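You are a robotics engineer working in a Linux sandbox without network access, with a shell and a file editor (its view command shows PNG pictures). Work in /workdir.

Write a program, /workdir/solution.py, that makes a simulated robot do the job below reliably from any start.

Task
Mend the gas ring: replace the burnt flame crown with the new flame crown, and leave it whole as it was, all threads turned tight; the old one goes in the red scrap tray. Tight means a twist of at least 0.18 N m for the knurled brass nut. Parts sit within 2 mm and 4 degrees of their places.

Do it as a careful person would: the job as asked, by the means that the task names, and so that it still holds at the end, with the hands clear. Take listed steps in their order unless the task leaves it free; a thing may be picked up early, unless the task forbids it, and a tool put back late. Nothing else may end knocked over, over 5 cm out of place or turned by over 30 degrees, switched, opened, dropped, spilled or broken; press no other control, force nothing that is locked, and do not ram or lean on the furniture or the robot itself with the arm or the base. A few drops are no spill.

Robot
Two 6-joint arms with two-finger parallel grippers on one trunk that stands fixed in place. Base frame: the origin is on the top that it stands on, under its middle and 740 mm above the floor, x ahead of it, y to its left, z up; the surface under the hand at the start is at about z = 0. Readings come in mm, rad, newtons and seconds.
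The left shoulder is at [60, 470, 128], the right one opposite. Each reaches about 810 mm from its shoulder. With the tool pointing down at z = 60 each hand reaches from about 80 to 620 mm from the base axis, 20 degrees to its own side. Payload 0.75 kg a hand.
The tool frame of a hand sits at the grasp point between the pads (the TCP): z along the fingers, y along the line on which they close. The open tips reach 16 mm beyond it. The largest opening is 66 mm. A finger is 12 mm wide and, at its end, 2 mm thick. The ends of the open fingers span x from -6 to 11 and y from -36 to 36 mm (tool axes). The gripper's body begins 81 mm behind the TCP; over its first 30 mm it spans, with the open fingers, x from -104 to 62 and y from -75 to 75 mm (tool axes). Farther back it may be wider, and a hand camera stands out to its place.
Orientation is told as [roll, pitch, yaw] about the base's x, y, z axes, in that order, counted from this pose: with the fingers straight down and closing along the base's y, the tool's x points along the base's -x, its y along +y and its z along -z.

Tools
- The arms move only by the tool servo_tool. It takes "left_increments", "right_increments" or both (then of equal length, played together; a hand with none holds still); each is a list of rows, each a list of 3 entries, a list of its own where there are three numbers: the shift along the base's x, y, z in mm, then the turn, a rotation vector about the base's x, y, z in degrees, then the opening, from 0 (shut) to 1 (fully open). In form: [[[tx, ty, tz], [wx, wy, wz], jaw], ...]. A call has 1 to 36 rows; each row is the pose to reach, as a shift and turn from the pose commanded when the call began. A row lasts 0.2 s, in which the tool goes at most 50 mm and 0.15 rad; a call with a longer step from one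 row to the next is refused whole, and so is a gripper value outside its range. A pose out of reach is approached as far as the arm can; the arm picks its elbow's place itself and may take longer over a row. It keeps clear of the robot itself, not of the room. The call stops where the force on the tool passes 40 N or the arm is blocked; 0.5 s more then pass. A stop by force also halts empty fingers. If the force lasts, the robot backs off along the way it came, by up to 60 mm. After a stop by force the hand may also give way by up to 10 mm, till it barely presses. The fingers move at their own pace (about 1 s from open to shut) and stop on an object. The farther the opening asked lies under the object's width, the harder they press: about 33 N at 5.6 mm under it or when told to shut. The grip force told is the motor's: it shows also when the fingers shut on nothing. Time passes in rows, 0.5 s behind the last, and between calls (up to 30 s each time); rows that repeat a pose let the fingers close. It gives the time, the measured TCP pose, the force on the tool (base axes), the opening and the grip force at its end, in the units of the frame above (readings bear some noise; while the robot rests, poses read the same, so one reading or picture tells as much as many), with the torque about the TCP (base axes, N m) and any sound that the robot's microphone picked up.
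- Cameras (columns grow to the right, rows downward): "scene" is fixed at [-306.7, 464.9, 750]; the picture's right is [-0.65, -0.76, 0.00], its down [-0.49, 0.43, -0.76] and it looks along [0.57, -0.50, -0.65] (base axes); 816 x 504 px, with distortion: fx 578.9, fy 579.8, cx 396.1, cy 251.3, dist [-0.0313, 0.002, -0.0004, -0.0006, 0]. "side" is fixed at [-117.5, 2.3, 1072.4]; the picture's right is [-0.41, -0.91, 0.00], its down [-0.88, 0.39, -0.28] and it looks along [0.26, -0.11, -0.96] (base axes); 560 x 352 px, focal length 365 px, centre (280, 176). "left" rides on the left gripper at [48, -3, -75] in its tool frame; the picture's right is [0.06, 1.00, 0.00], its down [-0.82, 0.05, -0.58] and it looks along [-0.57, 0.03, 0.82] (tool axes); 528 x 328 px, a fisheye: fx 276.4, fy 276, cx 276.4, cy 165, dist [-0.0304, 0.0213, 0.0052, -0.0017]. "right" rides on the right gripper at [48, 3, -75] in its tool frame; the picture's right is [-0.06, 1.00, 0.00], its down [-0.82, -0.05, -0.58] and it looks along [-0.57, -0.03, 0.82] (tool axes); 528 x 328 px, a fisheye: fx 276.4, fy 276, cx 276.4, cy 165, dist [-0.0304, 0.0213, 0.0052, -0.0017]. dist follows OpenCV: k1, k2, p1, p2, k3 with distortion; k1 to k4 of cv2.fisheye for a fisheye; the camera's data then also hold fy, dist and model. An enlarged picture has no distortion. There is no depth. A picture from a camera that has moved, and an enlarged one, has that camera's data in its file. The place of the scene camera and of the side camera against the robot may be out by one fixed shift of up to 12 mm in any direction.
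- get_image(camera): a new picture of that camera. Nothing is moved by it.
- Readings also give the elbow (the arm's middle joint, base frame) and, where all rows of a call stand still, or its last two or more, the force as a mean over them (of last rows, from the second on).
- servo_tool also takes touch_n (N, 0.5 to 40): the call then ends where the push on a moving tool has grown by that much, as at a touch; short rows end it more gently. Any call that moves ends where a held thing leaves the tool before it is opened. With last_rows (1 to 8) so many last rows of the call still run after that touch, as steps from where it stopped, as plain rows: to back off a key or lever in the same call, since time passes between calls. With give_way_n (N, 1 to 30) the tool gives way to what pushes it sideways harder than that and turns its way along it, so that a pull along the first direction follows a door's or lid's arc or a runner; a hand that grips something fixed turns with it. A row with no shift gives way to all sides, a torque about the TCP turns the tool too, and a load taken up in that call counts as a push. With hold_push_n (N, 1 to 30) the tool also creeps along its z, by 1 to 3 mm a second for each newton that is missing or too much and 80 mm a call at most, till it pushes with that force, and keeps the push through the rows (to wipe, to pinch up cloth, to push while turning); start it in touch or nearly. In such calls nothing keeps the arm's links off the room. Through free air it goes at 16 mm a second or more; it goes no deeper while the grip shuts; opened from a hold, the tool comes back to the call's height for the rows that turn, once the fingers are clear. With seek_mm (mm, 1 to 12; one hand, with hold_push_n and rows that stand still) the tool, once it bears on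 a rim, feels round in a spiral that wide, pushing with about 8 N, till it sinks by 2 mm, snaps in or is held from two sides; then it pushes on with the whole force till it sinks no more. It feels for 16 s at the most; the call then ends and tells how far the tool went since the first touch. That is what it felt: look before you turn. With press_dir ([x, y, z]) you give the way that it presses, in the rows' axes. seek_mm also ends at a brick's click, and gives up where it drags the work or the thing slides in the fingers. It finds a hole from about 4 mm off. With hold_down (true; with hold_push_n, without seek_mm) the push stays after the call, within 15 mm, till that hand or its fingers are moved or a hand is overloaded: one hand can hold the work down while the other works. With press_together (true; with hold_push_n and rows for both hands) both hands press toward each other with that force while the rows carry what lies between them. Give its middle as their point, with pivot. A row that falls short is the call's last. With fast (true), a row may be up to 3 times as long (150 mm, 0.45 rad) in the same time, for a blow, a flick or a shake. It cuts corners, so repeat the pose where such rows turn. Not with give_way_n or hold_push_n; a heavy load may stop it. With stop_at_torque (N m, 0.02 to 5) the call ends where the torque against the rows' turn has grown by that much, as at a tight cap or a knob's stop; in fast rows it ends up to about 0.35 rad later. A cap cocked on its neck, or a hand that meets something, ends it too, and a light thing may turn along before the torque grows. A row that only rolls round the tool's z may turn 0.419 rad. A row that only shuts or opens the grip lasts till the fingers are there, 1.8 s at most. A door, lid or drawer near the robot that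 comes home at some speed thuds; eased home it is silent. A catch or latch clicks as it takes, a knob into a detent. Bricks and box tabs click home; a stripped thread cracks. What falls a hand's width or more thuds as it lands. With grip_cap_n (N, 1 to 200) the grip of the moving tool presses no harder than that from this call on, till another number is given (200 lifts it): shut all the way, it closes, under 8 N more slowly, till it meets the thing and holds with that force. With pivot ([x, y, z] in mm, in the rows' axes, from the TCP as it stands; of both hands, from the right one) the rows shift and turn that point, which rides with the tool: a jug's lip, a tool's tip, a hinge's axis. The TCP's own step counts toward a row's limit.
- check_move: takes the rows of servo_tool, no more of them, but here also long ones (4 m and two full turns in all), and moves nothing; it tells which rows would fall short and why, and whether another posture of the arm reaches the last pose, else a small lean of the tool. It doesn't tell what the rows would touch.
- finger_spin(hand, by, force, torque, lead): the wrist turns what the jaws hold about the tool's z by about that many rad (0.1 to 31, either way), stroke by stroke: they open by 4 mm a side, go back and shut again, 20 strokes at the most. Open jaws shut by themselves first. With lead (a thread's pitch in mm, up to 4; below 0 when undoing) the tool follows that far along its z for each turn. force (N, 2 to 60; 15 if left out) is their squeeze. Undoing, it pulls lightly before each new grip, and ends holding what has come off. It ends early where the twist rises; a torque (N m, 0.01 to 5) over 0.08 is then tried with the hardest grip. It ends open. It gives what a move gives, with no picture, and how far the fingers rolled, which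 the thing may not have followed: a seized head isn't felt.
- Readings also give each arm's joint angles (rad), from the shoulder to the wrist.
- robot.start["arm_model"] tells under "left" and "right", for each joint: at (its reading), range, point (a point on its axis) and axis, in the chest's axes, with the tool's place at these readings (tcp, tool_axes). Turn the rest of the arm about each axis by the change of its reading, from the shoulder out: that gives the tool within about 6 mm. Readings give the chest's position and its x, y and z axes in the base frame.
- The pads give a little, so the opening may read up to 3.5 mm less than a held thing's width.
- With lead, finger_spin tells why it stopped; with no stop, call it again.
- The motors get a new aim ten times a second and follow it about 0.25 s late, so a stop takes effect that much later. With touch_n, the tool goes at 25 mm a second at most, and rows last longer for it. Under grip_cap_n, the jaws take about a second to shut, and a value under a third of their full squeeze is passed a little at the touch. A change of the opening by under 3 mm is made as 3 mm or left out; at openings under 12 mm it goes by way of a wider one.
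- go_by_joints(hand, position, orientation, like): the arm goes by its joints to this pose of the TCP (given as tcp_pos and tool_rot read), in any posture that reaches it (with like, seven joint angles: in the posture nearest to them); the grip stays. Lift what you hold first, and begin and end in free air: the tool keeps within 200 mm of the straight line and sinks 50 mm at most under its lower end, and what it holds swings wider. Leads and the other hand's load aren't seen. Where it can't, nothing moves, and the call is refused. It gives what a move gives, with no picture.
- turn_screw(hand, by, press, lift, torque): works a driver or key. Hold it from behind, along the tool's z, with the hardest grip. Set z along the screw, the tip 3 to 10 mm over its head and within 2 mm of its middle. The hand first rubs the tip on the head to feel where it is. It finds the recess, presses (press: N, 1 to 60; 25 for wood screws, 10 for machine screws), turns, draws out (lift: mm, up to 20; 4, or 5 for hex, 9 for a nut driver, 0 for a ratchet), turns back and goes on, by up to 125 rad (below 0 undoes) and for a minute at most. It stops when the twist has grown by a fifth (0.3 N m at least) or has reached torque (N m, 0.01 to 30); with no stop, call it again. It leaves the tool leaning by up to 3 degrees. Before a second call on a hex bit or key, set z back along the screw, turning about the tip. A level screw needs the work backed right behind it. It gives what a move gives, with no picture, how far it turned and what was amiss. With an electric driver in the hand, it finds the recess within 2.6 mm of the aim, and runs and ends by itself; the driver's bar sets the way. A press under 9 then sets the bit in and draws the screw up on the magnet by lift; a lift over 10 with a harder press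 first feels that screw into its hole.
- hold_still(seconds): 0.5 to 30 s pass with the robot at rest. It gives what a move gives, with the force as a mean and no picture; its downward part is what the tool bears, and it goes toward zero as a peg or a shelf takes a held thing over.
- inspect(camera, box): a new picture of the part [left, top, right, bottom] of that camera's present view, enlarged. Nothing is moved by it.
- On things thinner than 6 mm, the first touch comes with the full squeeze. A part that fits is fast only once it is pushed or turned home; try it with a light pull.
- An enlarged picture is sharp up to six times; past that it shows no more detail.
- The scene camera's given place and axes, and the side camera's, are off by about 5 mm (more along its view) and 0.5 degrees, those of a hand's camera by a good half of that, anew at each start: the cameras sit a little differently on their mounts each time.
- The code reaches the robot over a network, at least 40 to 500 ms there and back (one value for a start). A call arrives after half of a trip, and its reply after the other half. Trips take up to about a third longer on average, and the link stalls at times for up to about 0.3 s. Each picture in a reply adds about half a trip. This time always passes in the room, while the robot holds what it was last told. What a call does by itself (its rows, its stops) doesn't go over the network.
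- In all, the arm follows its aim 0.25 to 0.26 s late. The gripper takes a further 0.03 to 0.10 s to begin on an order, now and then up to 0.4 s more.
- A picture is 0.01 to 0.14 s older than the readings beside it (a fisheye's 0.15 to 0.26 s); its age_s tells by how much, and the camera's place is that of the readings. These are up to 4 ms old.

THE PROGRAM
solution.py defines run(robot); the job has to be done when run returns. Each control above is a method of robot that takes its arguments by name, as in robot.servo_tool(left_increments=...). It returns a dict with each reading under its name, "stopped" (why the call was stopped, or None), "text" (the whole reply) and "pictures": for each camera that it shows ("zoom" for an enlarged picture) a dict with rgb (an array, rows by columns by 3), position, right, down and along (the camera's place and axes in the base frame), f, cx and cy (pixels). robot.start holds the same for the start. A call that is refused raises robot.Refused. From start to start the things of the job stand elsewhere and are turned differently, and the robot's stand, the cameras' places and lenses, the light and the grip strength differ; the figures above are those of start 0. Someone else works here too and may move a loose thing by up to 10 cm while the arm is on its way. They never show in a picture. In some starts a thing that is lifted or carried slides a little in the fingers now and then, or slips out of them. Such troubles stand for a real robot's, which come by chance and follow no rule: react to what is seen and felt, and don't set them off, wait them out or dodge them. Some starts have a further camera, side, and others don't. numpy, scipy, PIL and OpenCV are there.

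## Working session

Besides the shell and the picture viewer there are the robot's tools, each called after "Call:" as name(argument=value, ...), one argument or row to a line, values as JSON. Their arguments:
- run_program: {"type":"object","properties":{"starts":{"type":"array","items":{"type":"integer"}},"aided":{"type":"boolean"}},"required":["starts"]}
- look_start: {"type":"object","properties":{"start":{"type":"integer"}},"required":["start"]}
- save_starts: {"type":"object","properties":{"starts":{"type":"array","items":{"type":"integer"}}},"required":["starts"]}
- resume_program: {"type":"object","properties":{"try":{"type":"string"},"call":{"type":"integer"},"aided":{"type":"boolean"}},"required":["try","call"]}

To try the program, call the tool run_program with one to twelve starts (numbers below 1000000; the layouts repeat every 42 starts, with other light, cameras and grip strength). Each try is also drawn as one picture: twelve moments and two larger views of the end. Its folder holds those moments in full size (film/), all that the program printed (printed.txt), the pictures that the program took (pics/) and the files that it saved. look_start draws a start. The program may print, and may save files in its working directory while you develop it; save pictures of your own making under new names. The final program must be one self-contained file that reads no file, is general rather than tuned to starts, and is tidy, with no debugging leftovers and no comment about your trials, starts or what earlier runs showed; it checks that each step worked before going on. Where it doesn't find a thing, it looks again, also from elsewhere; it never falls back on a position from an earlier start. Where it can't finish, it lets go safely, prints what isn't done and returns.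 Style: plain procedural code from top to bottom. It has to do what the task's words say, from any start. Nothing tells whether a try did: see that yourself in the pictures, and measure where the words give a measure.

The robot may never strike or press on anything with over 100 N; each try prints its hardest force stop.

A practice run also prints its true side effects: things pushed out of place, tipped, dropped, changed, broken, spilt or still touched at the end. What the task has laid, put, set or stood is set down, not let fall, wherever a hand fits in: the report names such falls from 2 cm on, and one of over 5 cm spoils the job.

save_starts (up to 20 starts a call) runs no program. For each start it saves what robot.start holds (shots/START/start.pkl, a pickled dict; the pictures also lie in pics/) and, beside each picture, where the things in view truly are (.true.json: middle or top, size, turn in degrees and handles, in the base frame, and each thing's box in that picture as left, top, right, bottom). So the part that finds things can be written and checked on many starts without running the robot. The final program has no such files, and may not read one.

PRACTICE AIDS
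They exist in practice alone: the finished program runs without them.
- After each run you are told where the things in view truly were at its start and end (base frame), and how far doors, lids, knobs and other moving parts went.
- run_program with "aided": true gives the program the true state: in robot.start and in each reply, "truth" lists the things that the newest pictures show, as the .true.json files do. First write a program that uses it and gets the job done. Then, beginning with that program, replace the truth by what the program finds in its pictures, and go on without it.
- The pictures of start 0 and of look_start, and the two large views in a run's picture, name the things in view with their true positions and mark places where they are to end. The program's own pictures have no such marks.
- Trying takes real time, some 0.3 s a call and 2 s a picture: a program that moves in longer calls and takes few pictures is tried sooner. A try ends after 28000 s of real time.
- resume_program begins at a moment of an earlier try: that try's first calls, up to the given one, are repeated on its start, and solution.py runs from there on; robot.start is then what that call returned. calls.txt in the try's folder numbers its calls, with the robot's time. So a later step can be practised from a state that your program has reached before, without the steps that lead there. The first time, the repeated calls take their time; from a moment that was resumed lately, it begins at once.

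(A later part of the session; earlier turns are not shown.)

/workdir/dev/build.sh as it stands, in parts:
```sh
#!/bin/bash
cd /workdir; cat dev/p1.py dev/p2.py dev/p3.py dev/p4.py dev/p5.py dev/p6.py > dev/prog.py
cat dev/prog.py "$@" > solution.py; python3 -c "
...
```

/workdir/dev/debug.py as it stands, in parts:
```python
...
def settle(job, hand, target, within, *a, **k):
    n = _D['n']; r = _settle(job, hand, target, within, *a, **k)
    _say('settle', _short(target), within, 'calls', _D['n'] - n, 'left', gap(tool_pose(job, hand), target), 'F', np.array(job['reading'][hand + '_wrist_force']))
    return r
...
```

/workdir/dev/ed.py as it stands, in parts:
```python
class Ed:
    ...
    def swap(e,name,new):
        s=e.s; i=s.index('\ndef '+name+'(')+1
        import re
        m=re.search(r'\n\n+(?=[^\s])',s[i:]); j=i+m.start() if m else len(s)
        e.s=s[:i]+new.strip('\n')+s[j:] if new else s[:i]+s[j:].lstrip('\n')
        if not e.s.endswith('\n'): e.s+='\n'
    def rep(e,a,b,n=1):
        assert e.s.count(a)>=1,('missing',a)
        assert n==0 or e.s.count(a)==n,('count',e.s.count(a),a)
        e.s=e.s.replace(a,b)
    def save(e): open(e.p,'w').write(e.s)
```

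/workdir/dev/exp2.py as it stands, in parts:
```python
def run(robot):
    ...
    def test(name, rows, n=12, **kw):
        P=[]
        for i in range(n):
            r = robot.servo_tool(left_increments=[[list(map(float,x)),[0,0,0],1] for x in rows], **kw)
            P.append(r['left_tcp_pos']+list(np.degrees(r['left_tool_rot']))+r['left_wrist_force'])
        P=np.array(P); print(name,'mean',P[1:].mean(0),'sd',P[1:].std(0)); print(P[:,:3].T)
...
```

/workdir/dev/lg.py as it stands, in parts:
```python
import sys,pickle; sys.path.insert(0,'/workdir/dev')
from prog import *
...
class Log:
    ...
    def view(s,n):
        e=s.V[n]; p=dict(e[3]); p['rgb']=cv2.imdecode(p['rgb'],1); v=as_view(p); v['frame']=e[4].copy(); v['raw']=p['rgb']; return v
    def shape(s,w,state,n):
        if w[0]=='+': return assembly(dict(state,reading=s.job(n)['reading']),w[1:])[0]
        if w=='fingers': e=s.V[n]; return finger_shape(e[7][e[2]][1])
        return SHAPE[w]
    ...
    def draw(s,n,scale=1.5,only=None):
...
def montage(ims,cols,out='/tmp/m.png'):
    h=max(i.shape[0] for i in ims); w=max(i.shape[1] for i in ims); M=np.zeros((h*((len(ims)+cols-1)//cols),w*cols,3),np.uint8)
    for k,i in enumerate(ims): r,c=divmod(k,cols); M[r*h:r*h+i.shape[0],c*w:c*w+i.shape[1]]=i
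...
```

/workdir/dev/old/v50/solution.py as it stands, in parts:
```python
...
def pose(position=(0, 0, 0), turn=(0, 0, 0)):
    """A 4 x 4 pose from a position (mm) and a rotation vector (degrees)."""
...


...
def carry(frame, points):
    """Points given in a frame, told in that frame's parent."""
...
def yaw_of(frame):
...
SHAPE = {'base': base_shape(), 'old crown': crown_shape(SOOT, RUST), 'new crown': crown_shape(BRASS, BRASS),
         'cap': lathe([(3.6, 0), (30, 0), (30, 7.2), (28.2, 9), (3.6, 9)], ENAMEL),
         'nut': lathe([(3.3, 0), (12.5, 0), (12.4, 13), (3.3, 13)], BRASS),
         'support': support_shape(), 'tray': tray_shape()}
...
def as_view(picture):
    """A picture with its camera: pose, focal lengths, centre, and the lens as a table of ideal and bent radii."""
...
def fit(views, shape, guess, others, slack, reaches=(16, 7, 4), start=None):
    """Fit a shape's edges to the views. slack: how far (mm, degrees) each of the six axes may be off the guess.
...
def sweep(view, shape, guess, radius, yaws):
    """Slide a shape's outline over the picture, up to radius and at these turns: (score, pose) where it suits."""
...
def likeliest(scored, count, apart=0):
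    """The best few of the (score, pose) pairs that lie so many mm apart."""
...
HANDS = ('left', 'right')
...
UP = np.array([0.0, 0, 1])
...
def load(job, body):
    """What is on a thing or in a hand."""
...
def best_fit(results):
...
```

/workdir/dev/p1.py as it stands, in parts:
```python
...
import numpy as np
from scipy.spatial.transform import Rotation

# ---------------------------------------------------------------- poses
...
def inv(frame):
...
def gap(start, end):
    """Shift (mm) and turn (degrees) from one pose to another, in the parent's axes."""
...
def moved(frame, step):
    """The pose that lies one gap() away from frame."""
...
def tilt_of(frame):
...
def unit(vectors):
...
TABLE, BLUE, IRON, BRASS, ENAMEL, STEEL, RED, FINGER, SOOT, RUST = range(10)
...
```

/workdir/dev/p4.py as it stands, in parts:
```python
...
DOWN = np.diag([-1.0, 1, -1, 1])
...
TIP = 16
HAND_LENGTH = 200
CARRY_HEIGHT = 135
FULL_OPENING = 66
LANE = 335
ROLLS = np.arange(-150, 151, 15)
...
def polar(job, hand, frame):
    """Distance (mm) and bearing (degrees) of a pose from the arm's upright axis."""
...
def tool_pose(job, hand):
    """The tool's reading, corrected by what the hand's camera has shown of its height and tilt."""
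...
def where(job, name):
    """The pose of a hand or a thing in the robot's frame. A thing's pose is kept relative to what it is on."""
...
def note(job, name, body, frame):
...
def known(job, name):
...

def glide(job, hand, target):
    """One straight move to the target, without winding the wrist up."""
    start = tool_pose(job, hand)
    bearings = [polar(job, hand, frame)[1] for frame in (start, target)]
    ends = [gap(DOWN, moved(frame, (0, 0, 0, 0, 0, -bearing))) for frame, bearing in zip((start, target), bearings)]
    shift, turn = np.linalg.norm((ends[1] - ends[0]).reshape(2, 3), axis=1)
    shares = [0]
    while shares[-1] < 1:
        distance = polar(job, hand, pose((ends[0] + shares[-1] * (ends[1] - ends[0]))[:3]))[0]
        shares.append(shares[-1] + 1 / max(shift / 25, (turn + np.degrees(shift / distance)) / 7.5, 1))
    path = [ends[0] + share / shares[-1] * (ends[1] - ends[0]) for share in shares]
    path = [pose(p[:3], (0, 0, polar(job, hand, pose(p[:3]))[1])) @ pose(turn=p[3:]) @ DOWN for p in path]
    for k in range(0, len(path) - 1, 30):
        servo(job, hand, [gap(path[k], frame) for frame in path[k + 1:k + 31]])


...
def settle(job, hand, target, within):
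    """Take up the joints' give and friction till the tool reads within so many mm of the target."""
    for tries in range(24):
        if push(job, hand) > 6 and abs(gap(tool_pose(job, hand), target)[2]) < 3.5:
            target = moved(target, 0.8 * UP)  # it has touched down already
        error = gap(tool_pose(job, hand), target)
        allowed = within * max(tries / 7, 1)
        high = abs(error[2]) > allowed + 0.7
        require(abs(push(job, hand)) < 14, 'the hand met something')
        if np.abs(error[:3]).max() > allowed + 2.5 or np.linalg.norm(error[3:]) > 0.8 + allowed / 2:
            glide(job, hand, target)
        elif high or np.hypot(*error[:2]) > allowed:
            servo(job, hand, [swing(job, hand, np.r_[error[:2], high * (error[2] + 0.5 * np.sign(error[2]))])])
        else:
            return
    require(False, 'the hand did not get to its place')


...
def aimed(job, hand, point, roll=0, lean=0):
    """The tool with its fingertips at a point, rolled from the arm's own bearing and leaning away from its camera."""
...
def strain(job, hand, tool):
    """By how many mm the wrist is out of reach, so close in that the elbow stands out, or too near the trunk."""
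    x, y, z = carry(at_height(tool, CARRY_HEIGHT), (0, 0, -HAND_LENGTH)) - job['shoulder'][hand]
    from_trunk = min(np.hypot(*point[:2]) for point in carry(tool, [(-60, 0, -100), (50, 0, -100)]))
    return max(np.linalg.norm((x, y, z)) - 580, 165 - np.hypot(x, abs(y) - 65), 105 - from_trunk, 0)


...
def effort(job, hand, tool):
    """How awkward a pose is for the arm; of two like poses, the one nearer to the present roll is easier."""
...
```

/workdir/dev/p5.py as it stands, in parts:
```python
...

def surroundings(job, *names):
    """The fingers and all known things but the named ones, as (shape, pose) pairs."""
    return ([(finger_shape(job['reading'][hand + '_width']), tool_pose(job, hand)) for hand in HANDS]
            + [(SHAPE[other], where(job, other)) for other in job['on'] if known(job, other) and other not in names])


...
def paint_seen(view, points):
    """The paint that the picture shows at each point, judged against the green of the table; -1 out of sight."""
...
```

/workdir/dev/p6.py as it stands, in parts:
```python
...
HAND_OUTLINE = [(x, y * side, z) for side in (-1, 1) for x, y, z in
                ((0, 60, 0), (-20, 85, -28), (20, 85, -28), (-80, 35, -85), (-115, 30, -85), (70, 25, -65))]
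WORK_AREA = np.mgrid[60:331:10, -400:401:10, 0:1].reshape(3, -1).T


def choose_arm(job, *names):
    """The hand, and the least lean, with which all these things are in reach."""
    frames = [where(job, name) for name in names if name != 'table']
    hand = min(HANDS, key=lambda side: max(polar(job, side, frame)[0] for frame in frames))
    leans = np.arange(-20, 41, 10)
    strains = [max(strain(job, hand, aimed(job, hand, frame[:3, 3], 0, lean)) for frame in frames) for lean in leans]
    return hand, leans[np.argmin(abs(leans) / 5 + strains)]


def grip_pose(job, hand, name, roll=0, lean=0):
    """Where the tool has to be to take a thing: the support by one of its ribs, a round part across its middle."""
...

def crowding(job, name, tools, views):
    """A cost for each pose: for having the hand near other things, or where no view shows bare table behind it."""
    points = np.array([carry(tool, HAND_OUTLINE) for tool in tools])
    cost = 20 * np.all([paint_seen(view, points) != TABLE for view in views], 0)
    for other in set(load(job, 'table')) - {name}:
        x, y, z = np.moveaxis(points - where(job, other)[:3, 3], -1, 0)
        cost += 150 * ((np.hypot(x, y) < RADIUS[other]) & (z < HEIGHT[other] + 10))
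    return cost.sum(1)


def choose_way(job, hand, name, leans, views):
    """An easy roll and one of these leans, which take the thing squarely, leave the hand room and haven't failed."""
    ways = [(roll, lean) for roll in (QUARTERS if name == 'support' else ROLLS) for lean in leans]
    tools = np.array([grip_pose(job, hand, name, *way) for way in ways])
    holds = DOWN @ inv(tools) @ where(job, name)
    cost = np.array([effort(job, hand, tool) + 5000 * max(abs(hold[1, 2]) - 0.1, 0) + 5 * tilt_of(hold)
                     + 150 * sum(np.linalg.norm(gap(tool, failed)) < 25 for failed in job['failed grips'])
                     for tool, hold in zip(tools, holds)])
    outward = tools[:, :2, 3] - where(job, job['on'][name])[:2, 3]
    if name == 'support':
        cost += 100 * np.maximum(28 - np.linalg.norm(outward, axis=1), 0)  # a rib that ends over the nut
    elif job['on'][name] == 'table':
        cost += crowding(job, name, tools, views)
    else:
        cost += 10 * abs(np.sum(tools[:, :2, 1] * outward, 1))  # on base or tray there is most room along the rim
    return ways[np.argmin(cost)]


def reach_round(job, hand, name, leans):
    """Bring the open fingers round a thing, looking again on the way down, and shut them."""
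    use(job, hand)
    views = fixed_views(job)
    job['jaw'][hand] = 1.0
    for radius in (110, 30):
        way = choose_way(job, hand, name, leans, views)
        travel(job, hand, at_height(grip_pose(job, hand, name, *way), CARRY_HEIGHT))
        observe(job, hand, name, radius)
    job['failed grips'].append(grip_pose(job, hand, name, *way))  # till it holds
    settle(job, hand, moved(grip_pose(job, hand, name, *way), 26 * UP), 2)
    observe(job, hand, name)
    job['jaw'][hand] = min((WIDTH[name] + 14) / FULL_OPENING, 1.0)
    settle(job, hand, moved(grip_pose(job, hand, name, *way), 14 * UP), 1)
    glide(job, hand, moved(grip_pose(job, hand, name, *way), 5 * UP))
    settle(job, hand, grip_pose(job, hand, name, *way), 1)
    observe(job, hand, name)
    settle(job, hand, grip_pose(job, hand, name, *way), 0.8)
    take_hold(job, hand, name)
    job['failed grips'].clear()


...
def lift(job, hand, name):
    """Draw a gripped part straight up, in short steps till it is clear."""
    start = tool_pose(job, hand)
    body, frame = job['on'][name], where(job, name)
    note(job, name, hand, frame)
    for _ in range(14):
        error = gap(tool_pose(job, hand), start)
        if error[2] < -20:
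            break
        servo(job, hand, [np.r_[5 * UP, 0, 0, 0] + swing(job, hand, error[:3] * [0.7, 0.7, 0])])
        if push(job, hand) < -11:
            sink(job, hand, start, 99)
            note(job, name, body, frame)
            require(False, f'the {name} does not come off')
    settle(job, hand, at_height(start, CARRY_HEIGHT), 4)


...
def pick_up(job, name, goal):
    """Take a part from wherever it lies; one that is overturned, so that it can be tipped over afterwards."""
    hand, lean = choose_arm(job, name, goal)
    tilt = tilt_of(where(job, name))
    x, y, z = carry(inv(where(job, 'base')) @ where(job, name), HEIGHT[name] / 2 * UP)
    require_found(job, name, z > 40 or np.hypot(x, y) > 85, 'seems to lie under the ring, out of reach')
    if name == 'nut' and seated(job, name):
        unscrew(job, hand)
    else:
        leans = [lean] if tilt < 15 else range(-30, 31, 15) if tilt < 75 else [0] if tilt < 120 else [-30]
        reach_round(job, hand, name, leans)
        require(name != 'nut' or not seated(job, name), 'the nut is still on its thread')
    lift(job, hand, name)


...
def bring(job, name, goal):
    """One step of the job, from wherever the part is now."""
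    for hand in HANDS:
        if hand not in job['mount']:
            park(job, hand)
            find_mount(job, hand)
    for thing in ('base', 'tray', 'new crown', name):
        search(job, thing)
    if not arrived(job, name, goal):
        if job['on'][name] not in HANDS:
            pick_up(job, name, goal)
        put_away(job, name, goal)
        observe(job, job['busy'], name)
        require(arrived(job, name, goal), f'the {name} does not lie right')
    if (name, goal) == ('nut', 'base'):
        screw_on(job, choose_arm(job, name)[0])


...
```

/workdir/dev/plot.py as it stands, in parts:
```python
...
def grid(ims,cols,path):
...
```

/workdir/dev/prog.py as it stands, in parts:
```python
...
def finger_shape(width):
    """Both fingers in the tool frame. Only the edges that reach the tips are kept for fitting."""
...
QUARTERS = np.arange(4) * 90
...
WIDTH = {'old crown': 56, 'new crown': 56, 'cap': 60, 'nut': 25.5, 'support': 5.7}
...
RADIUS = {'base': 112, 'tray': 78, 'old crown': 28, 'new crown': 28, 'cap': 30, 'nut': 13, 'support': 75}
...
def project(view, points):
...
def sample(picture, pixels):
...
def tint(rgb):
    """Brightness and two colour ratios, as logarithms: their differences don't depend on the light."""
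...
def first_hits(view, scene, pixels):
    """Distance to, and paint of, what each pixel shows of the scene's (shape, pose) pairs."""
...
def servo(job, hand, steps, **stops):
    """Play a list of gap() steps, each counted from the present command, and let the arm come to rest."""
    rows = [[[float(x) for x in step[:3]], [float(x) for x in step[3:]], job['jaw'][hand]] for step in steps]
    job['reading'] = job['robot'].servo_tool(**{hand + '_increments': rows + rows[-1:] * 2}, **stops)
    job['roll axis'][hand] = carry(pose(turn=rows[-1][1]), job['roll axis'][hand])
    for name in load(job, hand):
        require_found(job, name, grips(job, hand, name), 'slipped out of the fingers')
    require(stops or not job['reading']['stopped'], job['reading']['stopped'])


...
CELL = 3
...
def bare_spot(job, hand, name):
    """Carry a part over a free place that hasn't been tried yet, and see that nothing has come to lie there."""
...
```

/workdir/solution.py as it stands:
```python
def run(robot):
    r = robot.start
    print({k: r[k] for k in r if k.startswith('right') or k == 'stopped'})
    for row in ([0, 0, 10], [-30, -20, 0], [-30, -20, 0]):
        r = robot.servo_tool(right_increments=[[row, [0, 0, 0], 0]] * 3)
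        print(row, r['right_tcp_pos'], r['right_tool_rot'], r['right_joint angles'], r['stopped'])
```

Call:
resume_program(
  try="051_start1036",
  call=425,
)

```text
start 1036: the program ran to its end; ended at 511 s after 3 calls; force stops 0; side effects: gr burnt is still touched; picture: runs/053_start1036/film.png
truly, at the start (base frame, mm): cast iron gas ring middle [333.0, 14.0, 41.0], turned -71.0 degrees; new flame crown middle [416.0, 393.0, 7.0], turned -75.0 degrees; enamel burner cap middle [320.0, 51.0, 65.0], turned -71.0 degrees; pan support middle [320.0, 51.0, 75.0], turned -71.0 degrees; knurled brass nut middle [320.0, 51.0, 76.0], turned -71.0 degrees; burnt flame crown middle [320.0, 51.0, 53.0], turned -71.0 degrees; scrap top [227.0, -388.0, 4.0], turned -56.0 degrees; leaflet middle [583.0, -135.0, 133.0], turned -91.0 degrees; red scrap tray middle [227.0, -388.0, 13.0], turned -56.0 degrees; short mould end middle [360.0, 532.0, 35.0], turned 0.0 degrees; draining block middle [360.0, 560.0, 10.0], turned -90.0 degrees
truly, at the end (base frame, mm): cast iron gas ring middle [332.0, 16.0, 41.0], turned -70.0 degrees; new flame crown middle [416.0, 393.0, 7.0], turned -75.0 degrees; enamel burner cap middle [99.0, 147.0, 5.0], turned -84.0 degrees; pan support middle [278.0, 263.0, 19.0], turned -70.0 degrees; knurled brass nut middle [178.0, 166.0, 7.0], turned -177.0 degrees; burnt flame crown middle [477.0, -226.0, 175.0], turned -111.0 degrees; scrap top [227.0, -388.0, 4.0], turned -56.0 degrees; leaflet middle [583.0, -135.0, 133.0], turned -91.0 degrees; short mould end middle [360.0, 532.0, 35.0], turned 0.0 degrees; short mould end middle [360.0, 588.0, 35.0], turned 0.0 degrees; draining block middle [360.0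, 560.0, 10.0], turned -90.0 degrees; red scrap tray middle [227.0, -388.0, 13.0], turned -56.0 degrees
{'stopped': None, 'right_tcp_pos': [510.3, -204.4, 181.3], 'right_tool_rot': [-0.044, 0.128, 0.368], 'right_wrist_force': [0.9, 0.3, -1.8], 'right_moment': [0.07, -0.02, 0.02], 'right_width': 53.6, 'right_grasp_force': 30.8, 'right_joint angles': [0.541, 1.025, 0.0, 0.037, -0.026, 2.213, 0.155], 'right_elbow': [306.0, -322.1, 233.2], 'right hand out of reach, approached as far as the arm can': 'row 1 (row 1: joint 3, 5 at its end (1 is at the shoulder); short by 25.0 mm and 0.017 rad)', "right joints allow a turn about the tool's z of": [0.0, 0.0]}
[0, 0, 10] [509.2, -205.0, 180.9] [-0.045, 0.143, 0.368] [0.541, 0.979, 0.0, 0.133, -0.024, 2.178, 0.155] None
[-30, -20, 0] [509.3, -205.3, 182.9] [-0.045, 0.141, 0.368] [0.541, 0.963, 0.0, 0.157, -0.024, 2.168, 0.155] None
[-30, -20, 0] [478.7, -223.9, 186.4] [-0.046, 0.14, 0.375] [0.541, 0.597, 0.0, 0.836, -0.023, 1.855, 0.157] None
```

```bash
cd /workdir; export OPENBLAS_NUM_THREADS=1; cp dev/old/v50/solution.py solution.py; cat > dev/elbow.py <<'E'
# least elbow angle, rows that fell short, and how far the ring went: elbow.py RUNS
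import sys; sys.path.insert(0,'/workdir/dev')
from lg import *
out=[]
for run in sys.argv[1:]:
    try: g=Log(run)
    except Exception: continue
    C=[e for e in g.L if e[0]=='call' and 'left_joint angles' in e[4]]
    el=min((e[4][h+'_joint angles'][3],e[1]) for e in C[3:] for h in HANDS); short=[e[1] for e in C if 'out of reach' in e[4]['text']]
    T=[v[6]['ring'][0] for v in g.V.values() if 'ring' in v[6]] or [[0,0]]
    out.append('%s el %.2f@%d short %d%s ring %.0f'%(run[5:].replace('_start',':'),*el,len(short),short[:1] or '',np.hypot(*np.subtract(T[-1],T[0]))))
print(' | '.join(out))
E
python3 dev/elbow.py runs/049* runs/052* runs/042*
cat > dev/track.py <<'E'
# where the base is seen through a plain run: track.py RUN x,y,yaw
import sys,glob,json; sys.path.insert(0,'/workdir/dev')
from lg import *
x,y,yaw=map(float,sys.argv[2].split(',')); g=pose((x,y,0),(0,0,yaw)); out=[]
for f in sorted(glob.glob('runs/%s/pics/*t.png'%sys.argv[1]),key=lambda f:int(f.split('/')[-1].split('_')[0]))[2:]:
    p=json.load(open(f[:-3]+'json')); p['rgb']=cv2.imread(f)[...,::-1]; v=as_view(p)
    if np.hypot(*(v['frame'][:2,3]-g[:2,3]))>90: continue
    b,q,n=best_fit(fit([v],SHAPE['base'],s,[],[10,10,10,3,3,5],(24,16,10,6,4)) for s in [g]+likeliest(sweep(v,SHAPE['base'],g,25,[0]),2))
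    if q>0.25: c=carry(b,70*UP); g=pose((c[0],c[1],0),(0,0,yaw_of(b))); out.append('%s %.0f,%.0f'%(f.split('/')[-1][:5].replace('_',''),c[0]-x,c[1]-y))
print('; '.join(out))
E
python3 dev/track.py 051_start1041 295,-47,-129
```

```text
049:210 el 0.44@416 short 0 ring 4 | 049:211 el 1.26@417 short 0 ring 3 | 049:212 el 0.83@371 short 0 ring 1 | 049:213 el 0.87@310 short 0 ring 7 | 049:214 el 0.85@307 short 0 ring 3 | 049:215 el 0.86@343 short 0 ring 7 | 049:216 el 0.83@75 short 0 ring 6 | 049:217 el 0.99@268 short 0 ring 10 | 049:218 el 0.91@371 short 0 ring 3 | 049:219 el 0.95@328 short 0 ring 3 | 049:220 el 0.64@438 short 0 ring 7 | 049:221 el 0.92@353 short 0 ring 4 | 052:1036 el 0.09@276 short 50[255] ring 2 | 052:1038 el 0.21@481 short 53[413] ring 6 | 052:1041 el 0.90@384 short 0 ring 7 | 052:1042 el 0.70@306 short 0 ring 1 | 042:171 el 0.83@300 short 0 ring 3 | 042:175 el 0.99@278 short 0 ring 2 | 042:182 el 0.85@306 short 0 ring 3 | 042:184 el 0.25@883 short 0 ring 3 | 042:185 el 0.95@384 short 0 ring 4 | 042:187 el 0.77@260 short 0 ring 1 | 042:189 el 1.04@328 short 0 ring 1 | 042:191 el 0.72@273 short 0 ring 0 | 042:192 el 1.05@16 short 0 ring 3 | 042:193 el 0.65@290 short 0 ring 4 | 042:195 el 0.82@346 short 0 ring 1 | 042:197 el 0.84@400 short 0 ring 2
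017r -1,9; 021r 1,10; 030r -2,9; 047r -3,8; 089r 0,10; 092r -0,10; 109r -3,11; 141r -4,10; 154r -4,10; 166r -4,10; 178r -4,10; 189r -4,8; 197r -5,6; 205r -6,5; 216r -6,5; 226r -4,4; 267r -3,6; 270r -3,5; 276r -4,4; 288r -5,3; 322r -2,5; 325r -3,5; 329r -5,3; 341r -5,3; 420l -8,-17; 423l -9,-17; 427l -9,-14; 430l -9,-14; 448l -9,-13; 455l -9,-15; 491r -2,5; 494r -2,5; 498r -4,4; 506r -4,4; 530r -5,3; 537r -3,4; 568r -2,5; 572r -2,5; 580r -3,4; 584r -4,4; 610r -4,3; 617r -3,4; 620r -3,5; 623r -2,5; 631r -4,6; 641r -7,3; 649r -9,-1; 658r -10,-4; 665r -12,-6; 675r -12,-7; 684r -14,-10; 693r -15,-12; 706r -12,-13; 709r -13,-13; 718r -14,-12; 724r -14,-12; 753r -14,-13; 775r -14,-16; 831r -11,-16; 834r -13,-17; 841r -13,-18; 864r -15,-18; 871r -12,-15
```

```bash
cd /workdir; export OPENBLAS_NUM_THREADS=1; cp dev/old/v50/p?.py dev/; python3 - <<'E'
import sys; sys.path.insert(0,'dev')
from ed import Ed
e=Ed('dev/p1.py')
e.rep("from scipy.spatial.transform import Rotation\n","from scipy.spatial import KDTree\nfrom scipy.spatial.transform import Rotation\n")
e.save()

e=Ed('dev/p4.py')
e.rep("HAND_LENGTH = 200\n","HAND_LENGTH = 200\nREACH = 592\n")
e.rep('''def glide(job, hand, target):
    """One straight move to the target, without winding the wrist up."""
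    start = tool_pose(job, hand)
''','''def within_reach(job, hand, tool):
    """The pose, leant about its grasp point where the arm would else have to stretch out straight."""
    wrist = carry(tool, (0, 0, -HAND_LENGTH)) - job['shoulder'][hand]
    lean = np.degrees(max(np.linalg.norm(wrist) - REACH, 0) / HAND_LENGTH)
    return moved(tool, np.r_[0, 0, 0, lean * unit(np.cross(tool[:3, 2], wrist))])


def glide(job, hand, target):
    """One straight move to the target, without winding the wrist up."""
    start, target = tool_pose(job, hand), within_reach(job, hand, target)
''')
e.rep('''till the tool reads within so many mm of the target."""
''','''till the tool reads within so many mm of the target."""
    target = within_reach(job, hand, target)
''')
e.rep("np.linalg.norm((x, y, z)) - 580, 165","np.linalg.norm((x, y, z)) + 20 - REACH, 165")
e.rep("By how many mm the wrist is out of reach, so close in","By how many mm the wrist is too far out, so close in")
e.save()

e=Ed('dev/p6.py')
e.rep("WORK_AREA =","LEANS = np.arange(-30, 41, 10)\nWORK_AREA =")
e.swap('choose_arm','''
def choose_arm(job, *names):
    """The hand that is nearer to the farthest of these things."""
    frames = [where(job, name) for name in names if name != 'table']
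    return min(HANDS, key=lambda hand: max(polar(job, hand, frame)[0] for frame in frames))
''')
e.swap('crowding','''
def obstacles(job, name):
    """Points along the edges of all known things but the named one."""
    ends = np.concatenate([carry(frame, shape['edges'][:, :2]) for shape, frame in things(job, name)])
    return 3 * np.unique(np.rint(np.linspace(ends[:, 0], ends[:, 1], 9).reshape(-1, 3) / 3), axis=0)


def hand_room(tool, opening, points):
    """How near the points come to the hand, which is taken as boxes: middle x, half length, half width, lower end."""
    x, y, z = carry(inv(tool), points).T
    boxes = [(2, 7, opening / 2 + 6, TIP), (0, 12, opening / 2 + 13, 2), (0, 17, opening / 2 + 20, -12),
             (0, 21, opening / 2 + 42, -25), (35, 35, 25, -60), (-58, 58, 35, -81)]
    return min(np.max([abs(x - middle) - length, abs(y) - width, z - end], 0).min()
               for middle, length, width, end in boxes)


def crowding(job, name, tools, views):
    """A cost for each pose: for having the hand near known things, or where no view shows bare table behind it."""
    points = obstacles(job, name)
    room = np.array([hand_room(tool, WIDTH[name] + 14, points) for tool in tools])
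    outlines = np.array([carry(tool, HAND_OUTLINE) for tool in tools])
    unseen = np.all([paint_seen(view, outlines) != TABLE for view in views], 0)
    return 30 * np.maximum(15 - room, 0) + 20 * unseen.sum(1)


def way_out(job, name):
    """The least shift that takes a part on the table out from under other things."""
    place = where(job, name)[:3, 3]
    if job['on'][name] != 'table' or place[2] > 15:
        return np.zeros(3)
    shifts = np.mgrid[-56:57:4, -56:57:4, 0:1].reshape(3, -1).T
    room = KDTree(obstacles(job, name)[:, :2]).query((place + shifts)[:, :2])[0] - RADIUS[name]
    return shifts[np.argmin(np.linalg.norm(shifts, axis=1) + 3 * np.maximum(10 - room, 0))]
''')
e.swap('choose_way','''
def choose_way(job, hand, name, goal, views):
    """A roll and a lean that are easy here and at the goal, grip squarely, leave the hand room and haven't failed."""
    tilt = tilt_of(where(job, name))
    leans = [0] if name == 'support' or 75 < tilt < 120 else LEANS if tilt < 90 else [-30]
    ways = [(roll, lean) for roll in (QUARTERS if name == 'support' else ROLLS) for lean in leans]
    tools = np.array([grip_pose(job, hand, name, *way) for way in ways])
    holds = DOWN @ inv(tools) @ where(job, name)
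    cost = np.array([effort(job, hand, tool) + 5000 * max(abs(hold[1, 2]) - 0.1, 0) + 5 * tilt_of(hold)
                     + 150 * sum(np.linalg.norm(gap(tool, failed)) < 25 for failed in job['failed grips'])
                     for tool, hold in zip(tools, holds)])
    if goal != 'table':
        there = np.array([effort(job, hand, aimed(job, hand, where(job, goal)[:3, 3], *way)) for way in ways])
        cost += np.resize(there.reshape(-1, len(leans)).min(0), len(ways))
    outward = tools[:, :2, 3] - where(job, job['on'][name])[:2, 3]
    if job['on'][name] == 'table':
        cost += crowding(job, name, tools, views)
    elif name == 'support':
        cost += 100 * np.maximum(28 - np.linalg.norm(outward, axis=1), 0)  # a rib that ends over the nut
    else:
        cost += 10 * abs(np.sum(tools[:, :2, 1] * outward, 1))  # on base or tray there is most room along the rim
    return ways[np.argmin(cost)]
''')
e.rep("def reach_round(job, hand, name, leans):","def reach_round(job, hand, name, goal):")
e.rep("way = choose_way(job, hand, name, leans, views)","way = choose_way(job, hand, name, goal, views)")
e.rep('''    settle(job, hand, moved(grip_pose(job, hand, name, *way), 26 * UP), 2)
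''','''    glide(job, hand, moved(grip_pose(job, hand, name, *way), 26 * UP + way_out(job, name)))
    settle(job, hand, moved(grip_pose(job, hand, name, *way), 26 * UP), 2)
''')
e.rep('''    """Draw a gripped part straight up, in short steps till it is clear."""
    start = tool_pose(job, hand)
    body, frame = job['on'][name], where(job, name)
    note(job, name, hand, frame)
''','''    """Draw a gripped part out from under other things and straight up, in short steps till it is clear."""
    body, shift = job['on'][name], way_out(job, name)
    note(job, name, hand, where(job, name))
    if shift.any():
        settle(job, hand, moved(tool_pose(job, hand), shift + 3 * UP), 3)
    start, frame = tool_pose(job, hand), where(job, name)
''')
e.rep("    hand, lean = choose_arm(job, name, goal)\n    tilt = tilt_of(where(job, name))\n","    hand = choose_arm(job, name, goal)\n")
e.rep('''        leans = [lean] if tilt < 15 else range(-30, 31, 15) if tilt < 75 else [0] if tilt < 120 else [-30]
        reach_round(job, hand, name, leans)
''','''        reach_round(job, hand, name, goal)
''')
e.rep("choose_arm(job, name)[0]","choose_arm(job, name)")
e.save()

e=Ed('dev/p5.py')
e.swap('surroundings','''
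def things(job, *names):
    """All known things but the named ones, as (shape, pose) pairs."""
    return [(SHAPE[other], where(job, other)) for other in job['on'] if known(job, other) and other not in names]


def surroundings(job, *names):
    """As things(), with the fingers of both hands."""
    fingers = [(finger_shape(job['reading'][hand + '_width']), tool_pose(job, hand)) for hand in HANDS]
    return fingers + things(job, *names)
''')
e.save()
E
dev/build.sh dev/debug.py
cat > dev/ways.py <<'E'
# logged against present choice of roll and lean: ways.py RUNS
import sys,time; sys.path.insert(0,'/workdir/dev')
from lg import *
for run in sys.argv[1:]:
    g=Log(run); E=[e for e in g.L if e[0]=='enter']; out=[]; old=[l.split()[-1] for l in open(run+'/trace.txt') if '= choose_way' in l]; k=0; t0=time.process_time()
    for e in E:
        if e[2]=='bring': goal=e[3][2]
        if e[2]=='choose_way':
            k+=1
            if k%2: continue
            job=dict(e[4]); job['reading']=[x[4] for x in g.L if x[0]=='call' and x[1]<=e[1] and 'left_tcp_pos' in x[4]][-1]
            views=[g.view(max(n for n,v in g.V.items() if n<=e[1] and v[2]==c)) for c in job['fixed cameras']]
            w='[%d,%d]'%choose_way(job,e[3][1],e[3][2],goal,views); o=way_out(job,e[3][2])
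            if w!=old[k-1] or o.any(): out.append('%s>%s %s->%s%s'%(e[3][2][:3],goal[:2],old[k-1],w,o if o.any() else ''))
    print(run[-4:],' '.join(out))
E
python3 dev/ways.py runs/052* runs/049_start21[0-3] > /tmp/a.txt & python3 dev/ways.py runs/049_start21[4-9] runs/049_start22* > /tmp/b.txt; wait; cat /tmp/a.txt /tmp/b.txt
```

```text
1293 dev/prog.py
unused: ['run'] long lines: []
1036 old>tr [0,0]->[0,20] cap>ba [-15,0]->[0,0] nut>ba [15,0]->[0,0]
1038 new>ba [0,0]->[-75,20] cap>ba [0,0]->[-15,0] nut>ba [-30,0]->[0,0] sup>ba [180,0]->[90,0][ 36 -20   0]
1041 
1042 
t210 new>ba [0,0]->[-90,10] nut>ba [-30,0]->[0,0]
t211 new>ba [0,30]->[30,0][0 8 0] cap>ba [-90,0]->[30,0] nut>ba [30,0]->[-30,0]
t212 
t213 nut>ba [-45,0]->[-15,0]
t214 cap>ba [0,0]->[15,0] nut>ba [-90,0]->[15,0]
t215 
t216 new>ba [0,0]->[-15,0] cap>ba [-15,0]->[0,0] nut>ba [45,0]->[0,0] nut>ba [-45,0]->[0,0]
t217 cap>ba [-15,0]->[-30,0] nut>ba [0,0]->[-15,0]
t218 nut>ba [75,0]->[0,0]
t219 cap>ba [-60,0]->[0,0] nut>ba [15,0]->[0,0]
t220 sup>ta [180,0]->[270,0] new>ba [0,0]->[0,10] cap>ba [-30,0]->[0,-10] nut>ba [15,0]->[-30,0]
t221 cap>ba [0,0]->[-30,0] nut>ba [45,0]->[30,0]
```

```bash
cd /workdir; export OPENBLAS_NUM_THREADS=1; grep -n "TRUE support" runs/052_start1038/trace.txt | grep "0.0, 38.0" | cut -c1-90 | head -5; cat > /tmp/t2.py <<'E'
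import sys; sys.path.insert(0,'/workdir/dev')
from lg import *
for run in sys.argv[1:]:
    g=Log(run); C=[e for e in g.L if e[0]=='call' and e[2]=='servo_tool']; print(run)
    for p,e in zip(C,C[1:]):
        h='left' if 'left_increments' in e[3] else 'right'; row=e[3][h+'_increments'][-1]
        if abs(row[1][2])>280 and row[2]==0:
            a=g.V[max(n for n in g.V if n<e[1])][6]['nut'][0]; b=g.V[min(n for n in g.V if n>e[1])][6]['nut'][0]
            print(' %d'%e[1],'%.1f,%.1f'%tuple(np.subtract(e[4][h+'_tcp_pos'],p[4][h+'_tcp_pos'])[:2]),'t%d,%d'%tuple(np.subtract(b,a)),end=';')
    print()
E
python3 /tmp/t2.py runs/052_start1041 runs/049_start217 runs/049_start215 runs/049_start220; python3 - <<'E'
import glob,re,numpy as np
d=[]
for f in glob.glob('/workdir/runs/0[3-5]*/trace.txt'):
    s=open(f).read()
    if 'tighten' not in s: continue
    T=re.findall(r'TRUE ring \(\[([-\d.]+), ([-\d.]+)\]',s)
    if T: d.append(round(np.hypot(*(np.array(T[-1],float)-np.array(T[0],float)))))
print(sorted(d))
E
```

```text
runs/052_start1041
 113 -0.7,0.5 t0,0; 122 -2.8,-1.1 t-1,-2; 130 -3.4,-0.9 t-1,-2; 146 -0.6,0.3 t0,-1; 153 -0.9,0.3 t-1,0; 160 -1.8,0.6 t0,0; 169 -1.6,1.0 t0,0; 175 -1.6,0.8 t0,0; 185 -1.9,0.6 t1,0; 192 -0.2,0.3 t-1,0; 646 1.4,-0.8 t0,0; 656 0.3,-1.6 t-1,-1; 662 0.2,-0.3 t0,0; 672 0.0,-0.1 t0,0; 678 0.1,-0.3 t0,0; 688 0.3,-0.4 t0,0; 696 0.5,-0.3 t0,0; 703 0.1,1.2 t0,0;
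runs/049_start217
 115 0.7,-0.1 t0,0; 125 0.3,0.1 t0,0; 131 0.1,0.2 t0,0; 137 -0.1,0.1 t0,0; 143 0.6,0.1 t0,0; 154 -0.1,0.0 t0,0; 164 0.2,0.4 t0,0; 173 1.8,0.3 t0,0; 620 -3.3,2.4 t-2,3; 629 -1.2,0.5 t0,1; 639 0.0,-0.3 t0,0; 649 -2.0,0.8 t-1,2; 656 -2.1,1.2 t-1,1; 663 -1.8,1.5 t0,2; 670 0.0,0.0 t0,0; 676 -0.7,0.6 t0,0;
runs/049_start215
 113 -1.2,0.2 t0,-1; 119 0.0,0.1 t0,0; 125 -1.0,0.3 t0,0; 131 0.1,0.0 t0,0; 141 -1.2,0.8 t0,0; 154 -0.7,0.6 t0,0; 164 -1.0,0.8 t0,0; 172 -0.5,-0.1 t0,0; 598 2.2,-4.6 t-1,-3; 607 1.2,-0.8 t0,0; 614 1.5,-2.0 t-1,-1; 620 1.4,-1.6 t0,0; 626 0.9,-0.5 t0,0; 635 1.1,-1.0 t0,-1; 642 0.8,-0.1 t0,0; 651 -0.1,1.7 t0,0;
runs/049_start220
 121 0.5,-0.4 t0,0; 138 -1.9,0.8 t-1,0; 148 -0.5,-0.1 t0,0; 157 -1.3,-0.5 t0,-1; 165 0.8,-0.4 t0,0; 175 -2.3,-1.5 t-1,-3; 184 -2.2,-0.9 t-1,-1; 194 -0.3,0.6 t0,0; 201 -0.7,0.7 t1,0; 207 -1.9,0.9 t-1,0; 647 0.9,-1.4 t0,0; 654 -0.2,0.0 t0,0; 664 0.9,-0.4 t0,0; 673 1.5,-1.1 t0,-1; 680 0.8,-0.3 t0,0; 688 0.6,-0.2 t0,0; 694 0.1,-0.1 t0,0; 700 0.8,2.8 t0,0;
[0, 0, 1, 1, 1, 1, 1, 1, 1, 1, 1, 1, 1, 1, 1, 1, 1, 1, 1, 1, 2, 2, 2, 2, 2, 2, 2, 3, 3, 3, 3, 3, 3, 3, 3, 3, 3, 3, 4, 4, 4, 4, 4, 4, 4, 4, 6, 6, 7, 7, 7, 7, 7, 7, 8, 10, 11]
```

```bash
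cd /workdir; export OPENBLAS_NUM_THREADS=1; grep "TRUE support\|TRUE ring" runs/052_start1038/trace.txt | tr -s ' ' | cut -c1-80 | awk 'NR<6 || $1>840' | head -14; n=$(grep -n "bring  support base" runs/052_start1038/trace.txt | head -1 | cut -d: -f1); tail -n +$n runs/052_start1038/trace.txt | grep -v " fit \|trim\|observe" | tr -s ' ' | cut -c1-130 | head -20
```

```text
 0 TRUE ring ([292.0, -85.0], [0.0, 81.0], -127.0, 0)
 0 TRUE support ([316.0, -53.0], [56.0, 94.0], -127.0, 0)
 42 TRUE support ([315.0, -54.0], [56.0, 94.0], -127.0, 0)
 43 TRUE support ([315.0, -55.0], [58.0, 96.0], -127.0, 0)
 44 TRUE support ([315.0, -54.0], [59.0, 98.0], -127.0, 0)
 904 TRUE support ([330.0, -239.0], [-3.0, 67.0], -127.0, 10)
 905 TRUE support ([328.0, -241.0], [-3.0, 68.0], -127.0, 10)
 906 TRUE support ([327.0, -241.0], [-3.0, 68.0], -127.0, 10)
 907 TRUE support ([329.0, -239.0], [1.0, 68.0], -127.0, 8)
 908 TRUE support ([329.0, -239.0], [3.0, 68.0], -127.0, 8)
 909 TRUE support ([330.0, -238.0], [7.0, 72.0], -127.0, 8)
 910 TRUE support ([330.0, -238.0], [12.0, 76.0], -127.0, 8)
 911 TRUE support ([330.0, -238.0], [18.0, 82.0], -127.0, 8)
 912 TRUE support ([330.0, -238.0], [22.0, 87.0], -127.0, 8)
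 873 bring support base
 873 reach_round right support [0]
 875 choose_way right support [0] [,]
 875 = choose_way [180,0]
 877 settle [309.8 -48.5 135. ] 5 calls 2 left [-1.2 0.4 0.43 0.24 -0.1 0.28] F [-0.2 -0.5 -2.5]
 879 settle [ 353.8 -197.4 135. ] 5 calls 0 left [ 1.56 4.51 -4.37 -0.43 0.4 0.87] F [-2.3 -1.4 0. ]
 881 choose_way right support [0] [,]
 881 = choose_way [180,0]
 882 settle [ 357.1 -190.5 135. ] 5 calls 0 left [-1.05 1.82 1.02 -0.14 -0.26 -0.45] F [-2.2 -4. -1. ]
 886 settle [ 357.4 -189.2 62. ] 2 calls 2 left [ 1.2 -0.18 1.8 -0.35 0.24 -0.03] F [0.3 0.5 1.2]
 890 settle [ 361.4 -189.1 50. ] 1 calls 2 left [ 0.3 -0.38 0.62 0.28 0.11 -0.47] F [-3. -4.1 0.2]
 896 settle [ 361.4 -189.1 36. ] 1 calls 5 left [-0.5 0.52 0.42 0. 0.49 0.31] F [ 3.8 4.8 -1.4]
 903 settle [ 350.5 -206.6 36. ] 0.8 calls 5 left [-0.53 -0.34 -1.43 -0.33 0.47 0.26] F [-1.1 -0.6 1. ]
 904 TRUE support ([330.0, -239.0], [-3.0, 67.0], -127.0, 10)
 904 jaw 0 -> 5.5 33.2 shift [ 0. -0.1 -0.1 -0. -0. -0. ]
 904 lift right support
 905 TRUE support ([328.0, -241.0], [-3.0, 68.0], -127.0, 10)
 906 TRUE support ([327.0, -241.0], [-3.0, 68.0], -127.0, 10)
 907 TRUE support ([329.0, -239.0], [1.0, 68.0], -127.0, 8)
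 908 TRUE support ([329.0, -239.0], [3.0, 68.0], -127.0, 8)
```

```bash
cd /workdir; export OPENBLAS_NUM_THREADS=1; grep "TRUE support" runs/052_start1038/trace.txt | tr -s ' ' | cut -c1-80 | awk '$1>55 && $1<904' | tail -6; python3 dev/lg.py 0.8 3 052_start1038:878,887,897
```

```text
 67 TRUE support ([330.0, -235.0], [4.0, 66.0], -127.0, 7)
 68 TRUE support ([330.0, -236.0], [0.0, 67.0], -127.0, 9)
 69 TRUE support ([330.0, -235.0], [-3.0, 67.0], -127.0, 10)
 177 TRUE support ([330.0, -236.0], [-3.0, 67.0], -127.0, 10)
 184 TRUE support ([330.0, -237.0], [-3.0, 67.0], -127.0, 10)
 205 TRUE support ([329.0, -238.0], [-3.0, 67.0], -127.0, 10)Traceback (most recent call last):
  File "/workdir/dev/lg.py", line 40, in <module>
    ims+=[g.draw(int(n),float(sys.argv[1])) for n in ns.split(',')]
          ~~~~~~^^^^^^^^^^^^^^^^^^^^^^^^^^^
  File "/workdir/dev/lg.py", line 18, in draw
    v=s.view(n); im=cv2.resize(np.clip(255*(v['raw']/255.)**0.7,0,255).astype(np.uint8)[...,::-1],None,fx=scale,fy=scale,interpolation=cv2.INTER_CUBIC).copy()
  File "/workdir/dev/lg.py", line 9, in view
    e=s.V[n]; p=dict(e[3]); p['rgb']=cv2.imdecode(p['rgb'],1); v=as_view(p); v['frame']=e[4].copy(); v['raw']=p['rgb']; return v
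      ~~~^^^
KeyError: 878
```

View /tmp/m.png

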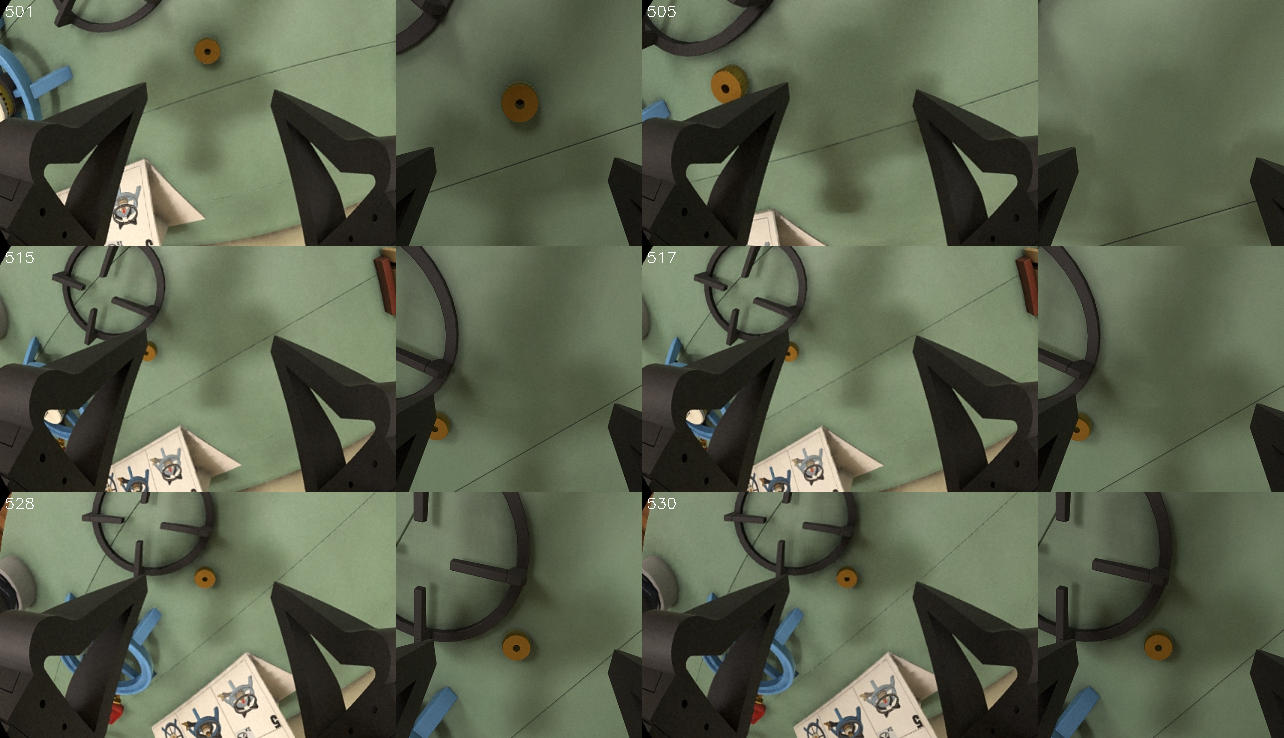

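```bash
cd /workdir; export OPENBLAS_NUM_THREADS=1; awk '$1>=52 && $1<=80' runs/052_start1038/trace.txt | grep -v " fit \|TRUE\|observe" | tr -s ' ' | cut -c1-110 | head -20; python3 - <<'E'
import sys; sys.path.insert(0,'dev')
from lg import *
g=Log('runs/052_start1038'); ns=[n for n,v in g.V.items() if v[2]=='right' and 'dist' in v[3]]
pick=[min(n for n in ns if n>k) for k in (50,69,876)]; print(pick)
montage([g.draw(n,0.8) for n in pick],3)
j=g.job(pick[0]); print({k:where(j,k)[:3,3] for k in j['on']})
E
```

```text
 53 settle [ 111.1 -163.7 135. ] 5 calls 1 left [ 2.77 0.59 -4.56 -1.05 0.3 -0.18] F [-0.2 0.9 -1.2]
 55 free_spot right support [[ 76.3 -122.5 0. ],[ 74.4 -124.8 0. ],[ 78.7 -124.4 0. ],[ 76.8 -126.7 0. ],[ 74.
 55 = free_spot [ 110. -240. 0.]
 56 settle [ 131.2 -213.5 135. ] 5 calls 0 left [-0.25 -0.95 5.04 0.26 -0.54 0.08] F [ 0.4 3.5 -3.7]
 58 free_spot right support [[ 76.3 -122.5 0. ],[ 74.4 -124.8 0. ],[ 78.7 -124.4 0. ],[ 76.8 -126.7 0. ],[ 74.
 58 = free_spot [ 140. -250. 0.]
 59 settle [ 161.3 -223.5 135. ] 5 calls 0 left [ 0.86 2.75 1.94 0.39 -0.35 0.03] F [-0.2 1.9 -5.3]
 61 free_spot right support [[ 76.3 -122.5 0. ],[ 74.4 -124.8 0. ],[ 78.7 -124.4 0. ],[ 76.8 -126.7 0. ],[ 74.
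 61 = free_spot [ 330. -230. 0.]
 62 settle [ 351.3 -203.6 135. ] 5 calls 0 left [ 0.65 -0.46 2.64 -1.5 -0.69 -0.05] F [-1.1 -1.1 -3.9]
 66 settle [ 351.3 -203.5 50.8] 3 calls 2 left [-0.34 0.46 -0.46 -0.16 0.51 -0.12] F [1.8 0. 0.9]
 66 sink right [ 351.3 -203.5 36.8] 99
 70 = sink 7.06
 70 let_go right support table
 72 jaw 19.7 -> 19.8 0.1 shift [-1.9 -1.6 -1. -0.6 0.55 -0.09]
 74 settle [ 349.7 -205.3 77.9] 4 calls 2 left [-0.4 -1.9 -1.7 -0.35 0.36 0.3 ] F [ 2.4 1.4 -1.4]
 75 jaw 66 -> 66.0 0.1 shift [ 0.2 -0.3 0.4 -0.07 -0.09 0. ]
 77 trim [-7.54 6.23 -7.77]
 77 bring nut table
 77 unscrew right
[54, 76, 880]
{'old crown': array([315.38, -47.29,  46.  ]), 'cap': array([315.38, -47.29,  60.  ]), 'nut': array([315.38, -47.29,  69.  ]), 'support': array([  87.5 , -189.98,  102.22]), 'base': array([315.38, -47.29,  -0.  ]), 'tray': array([ 297.73, -377.73,    0.  ]), 'new crown': array([147.13, 266.28,   0.  ])}
```

View /tmp/m.png

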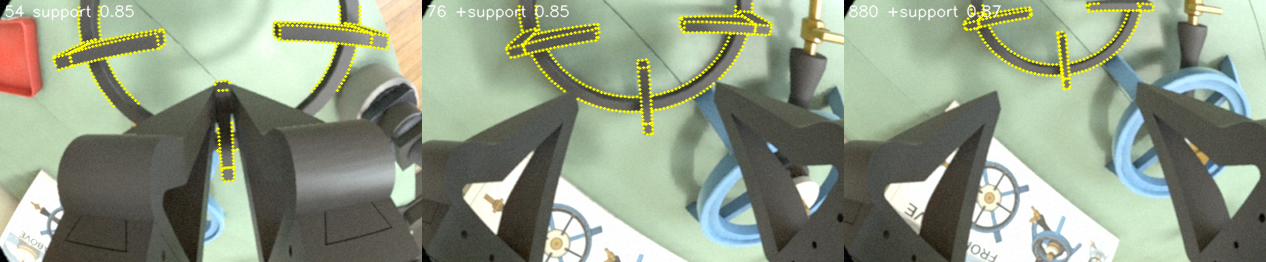

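```bash
cd /workdir; export OPENBLAS_NUM_THREADS=1; cat > dev/bare.py <<'E'
# how many points bare_spot() flags at each logged look: bare.py RUNS  (draws those with 12 or more)
import sys,re; sys.path.insert(0,'/workdir/dev')
from lg import *
ims=[]; total=0
for run in sys.argv[1:]:
    spots=[np.array(l.split('[')[1].split(']')[0].split(),float) for l in open(run+'/trace.txt') if '= free_spot' in l]
    if not spots: continue
    g=Log(run); E=[e for e in g.L if e[0]=='enter' and e[2]=='free_spot']
    for e,p in zip(E,spots):
        n=min(k for k in g.V if k>e[1]); job=g.job(min([k for k in g.V if k>n+1] or [n])); name=e[3][2]; j=g.job(n)
        f=[x for x in g.F if n in x[3] and x[2]==name]
        if not f or j['on'][name] not in HANDS: continue
        note(j,name,j['on'][name],f[-1][5][0]); view=g.view(n); total+=1
        ticks=np.arange(-RADIUS[name]-20,RADIUS[name]+21,CELL); square=np.dstack(np.meshgrid(ticks,ticks,0)); grid=square+p
        paint=paint_seen(view,grid); odd=(paint>TABLE)&(np.linalg.norm(square,axis=2)<ticks[-1])
        odd[odd]=first_hits(view,surroundings(j),project(view,grid[odd]))[1]==TABLE
        odd=cv2.erode(np.uint8(odd),np.ones((2,2)))>0
        if odd.sum()>=8:
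            px=project(view,grid[odd]); t=tint(view['rgb']); gr=np.minimum(-t[...,1],t[...,2])
            print(run[5:],n,name,odd.sum(),np.bincount(paint[odd]),np.median(sample(view['rgb'],px[None])[0],0).round(),'ref',np.median(view['rgb'][gr>np.percentile(gr,80)],0).round())
            im=view['raw'][...,::-1].copy()
            for q in px: cv2.circle(im,tuple(int(x) for x in q),1,(255,0,255),-1)
            ims.append(cv2.resize(im,None,fx=.6,fy=.6,interpolation=cv2.INTER_AREA))
print('looks',total)
if ims: montage(ims[:8],4)
E
python3 dev/bare.py runs/052* runs/049* runs/042* runs/041* runs/039* 2>&1 | tail -22
```

```text
052_start1038 54 support 28 [ 0  0  0  0  0 28] [240. 254. 233.] ref [165. 195. 152.]
052_start1038 57 support 17 [ 0  0  0  0  0 17] [236. 254. 233.] ref [160. 191. 149.]
052_start1038 60 support 212 [  0   0   0   0   0 212] [240. 254. 240.] ref [168. 200. 156.]
052_start1038 63 support 11 [ 0 11] [ 70. 105. 121.] ref [149. 179. 139.]
looks 161
```

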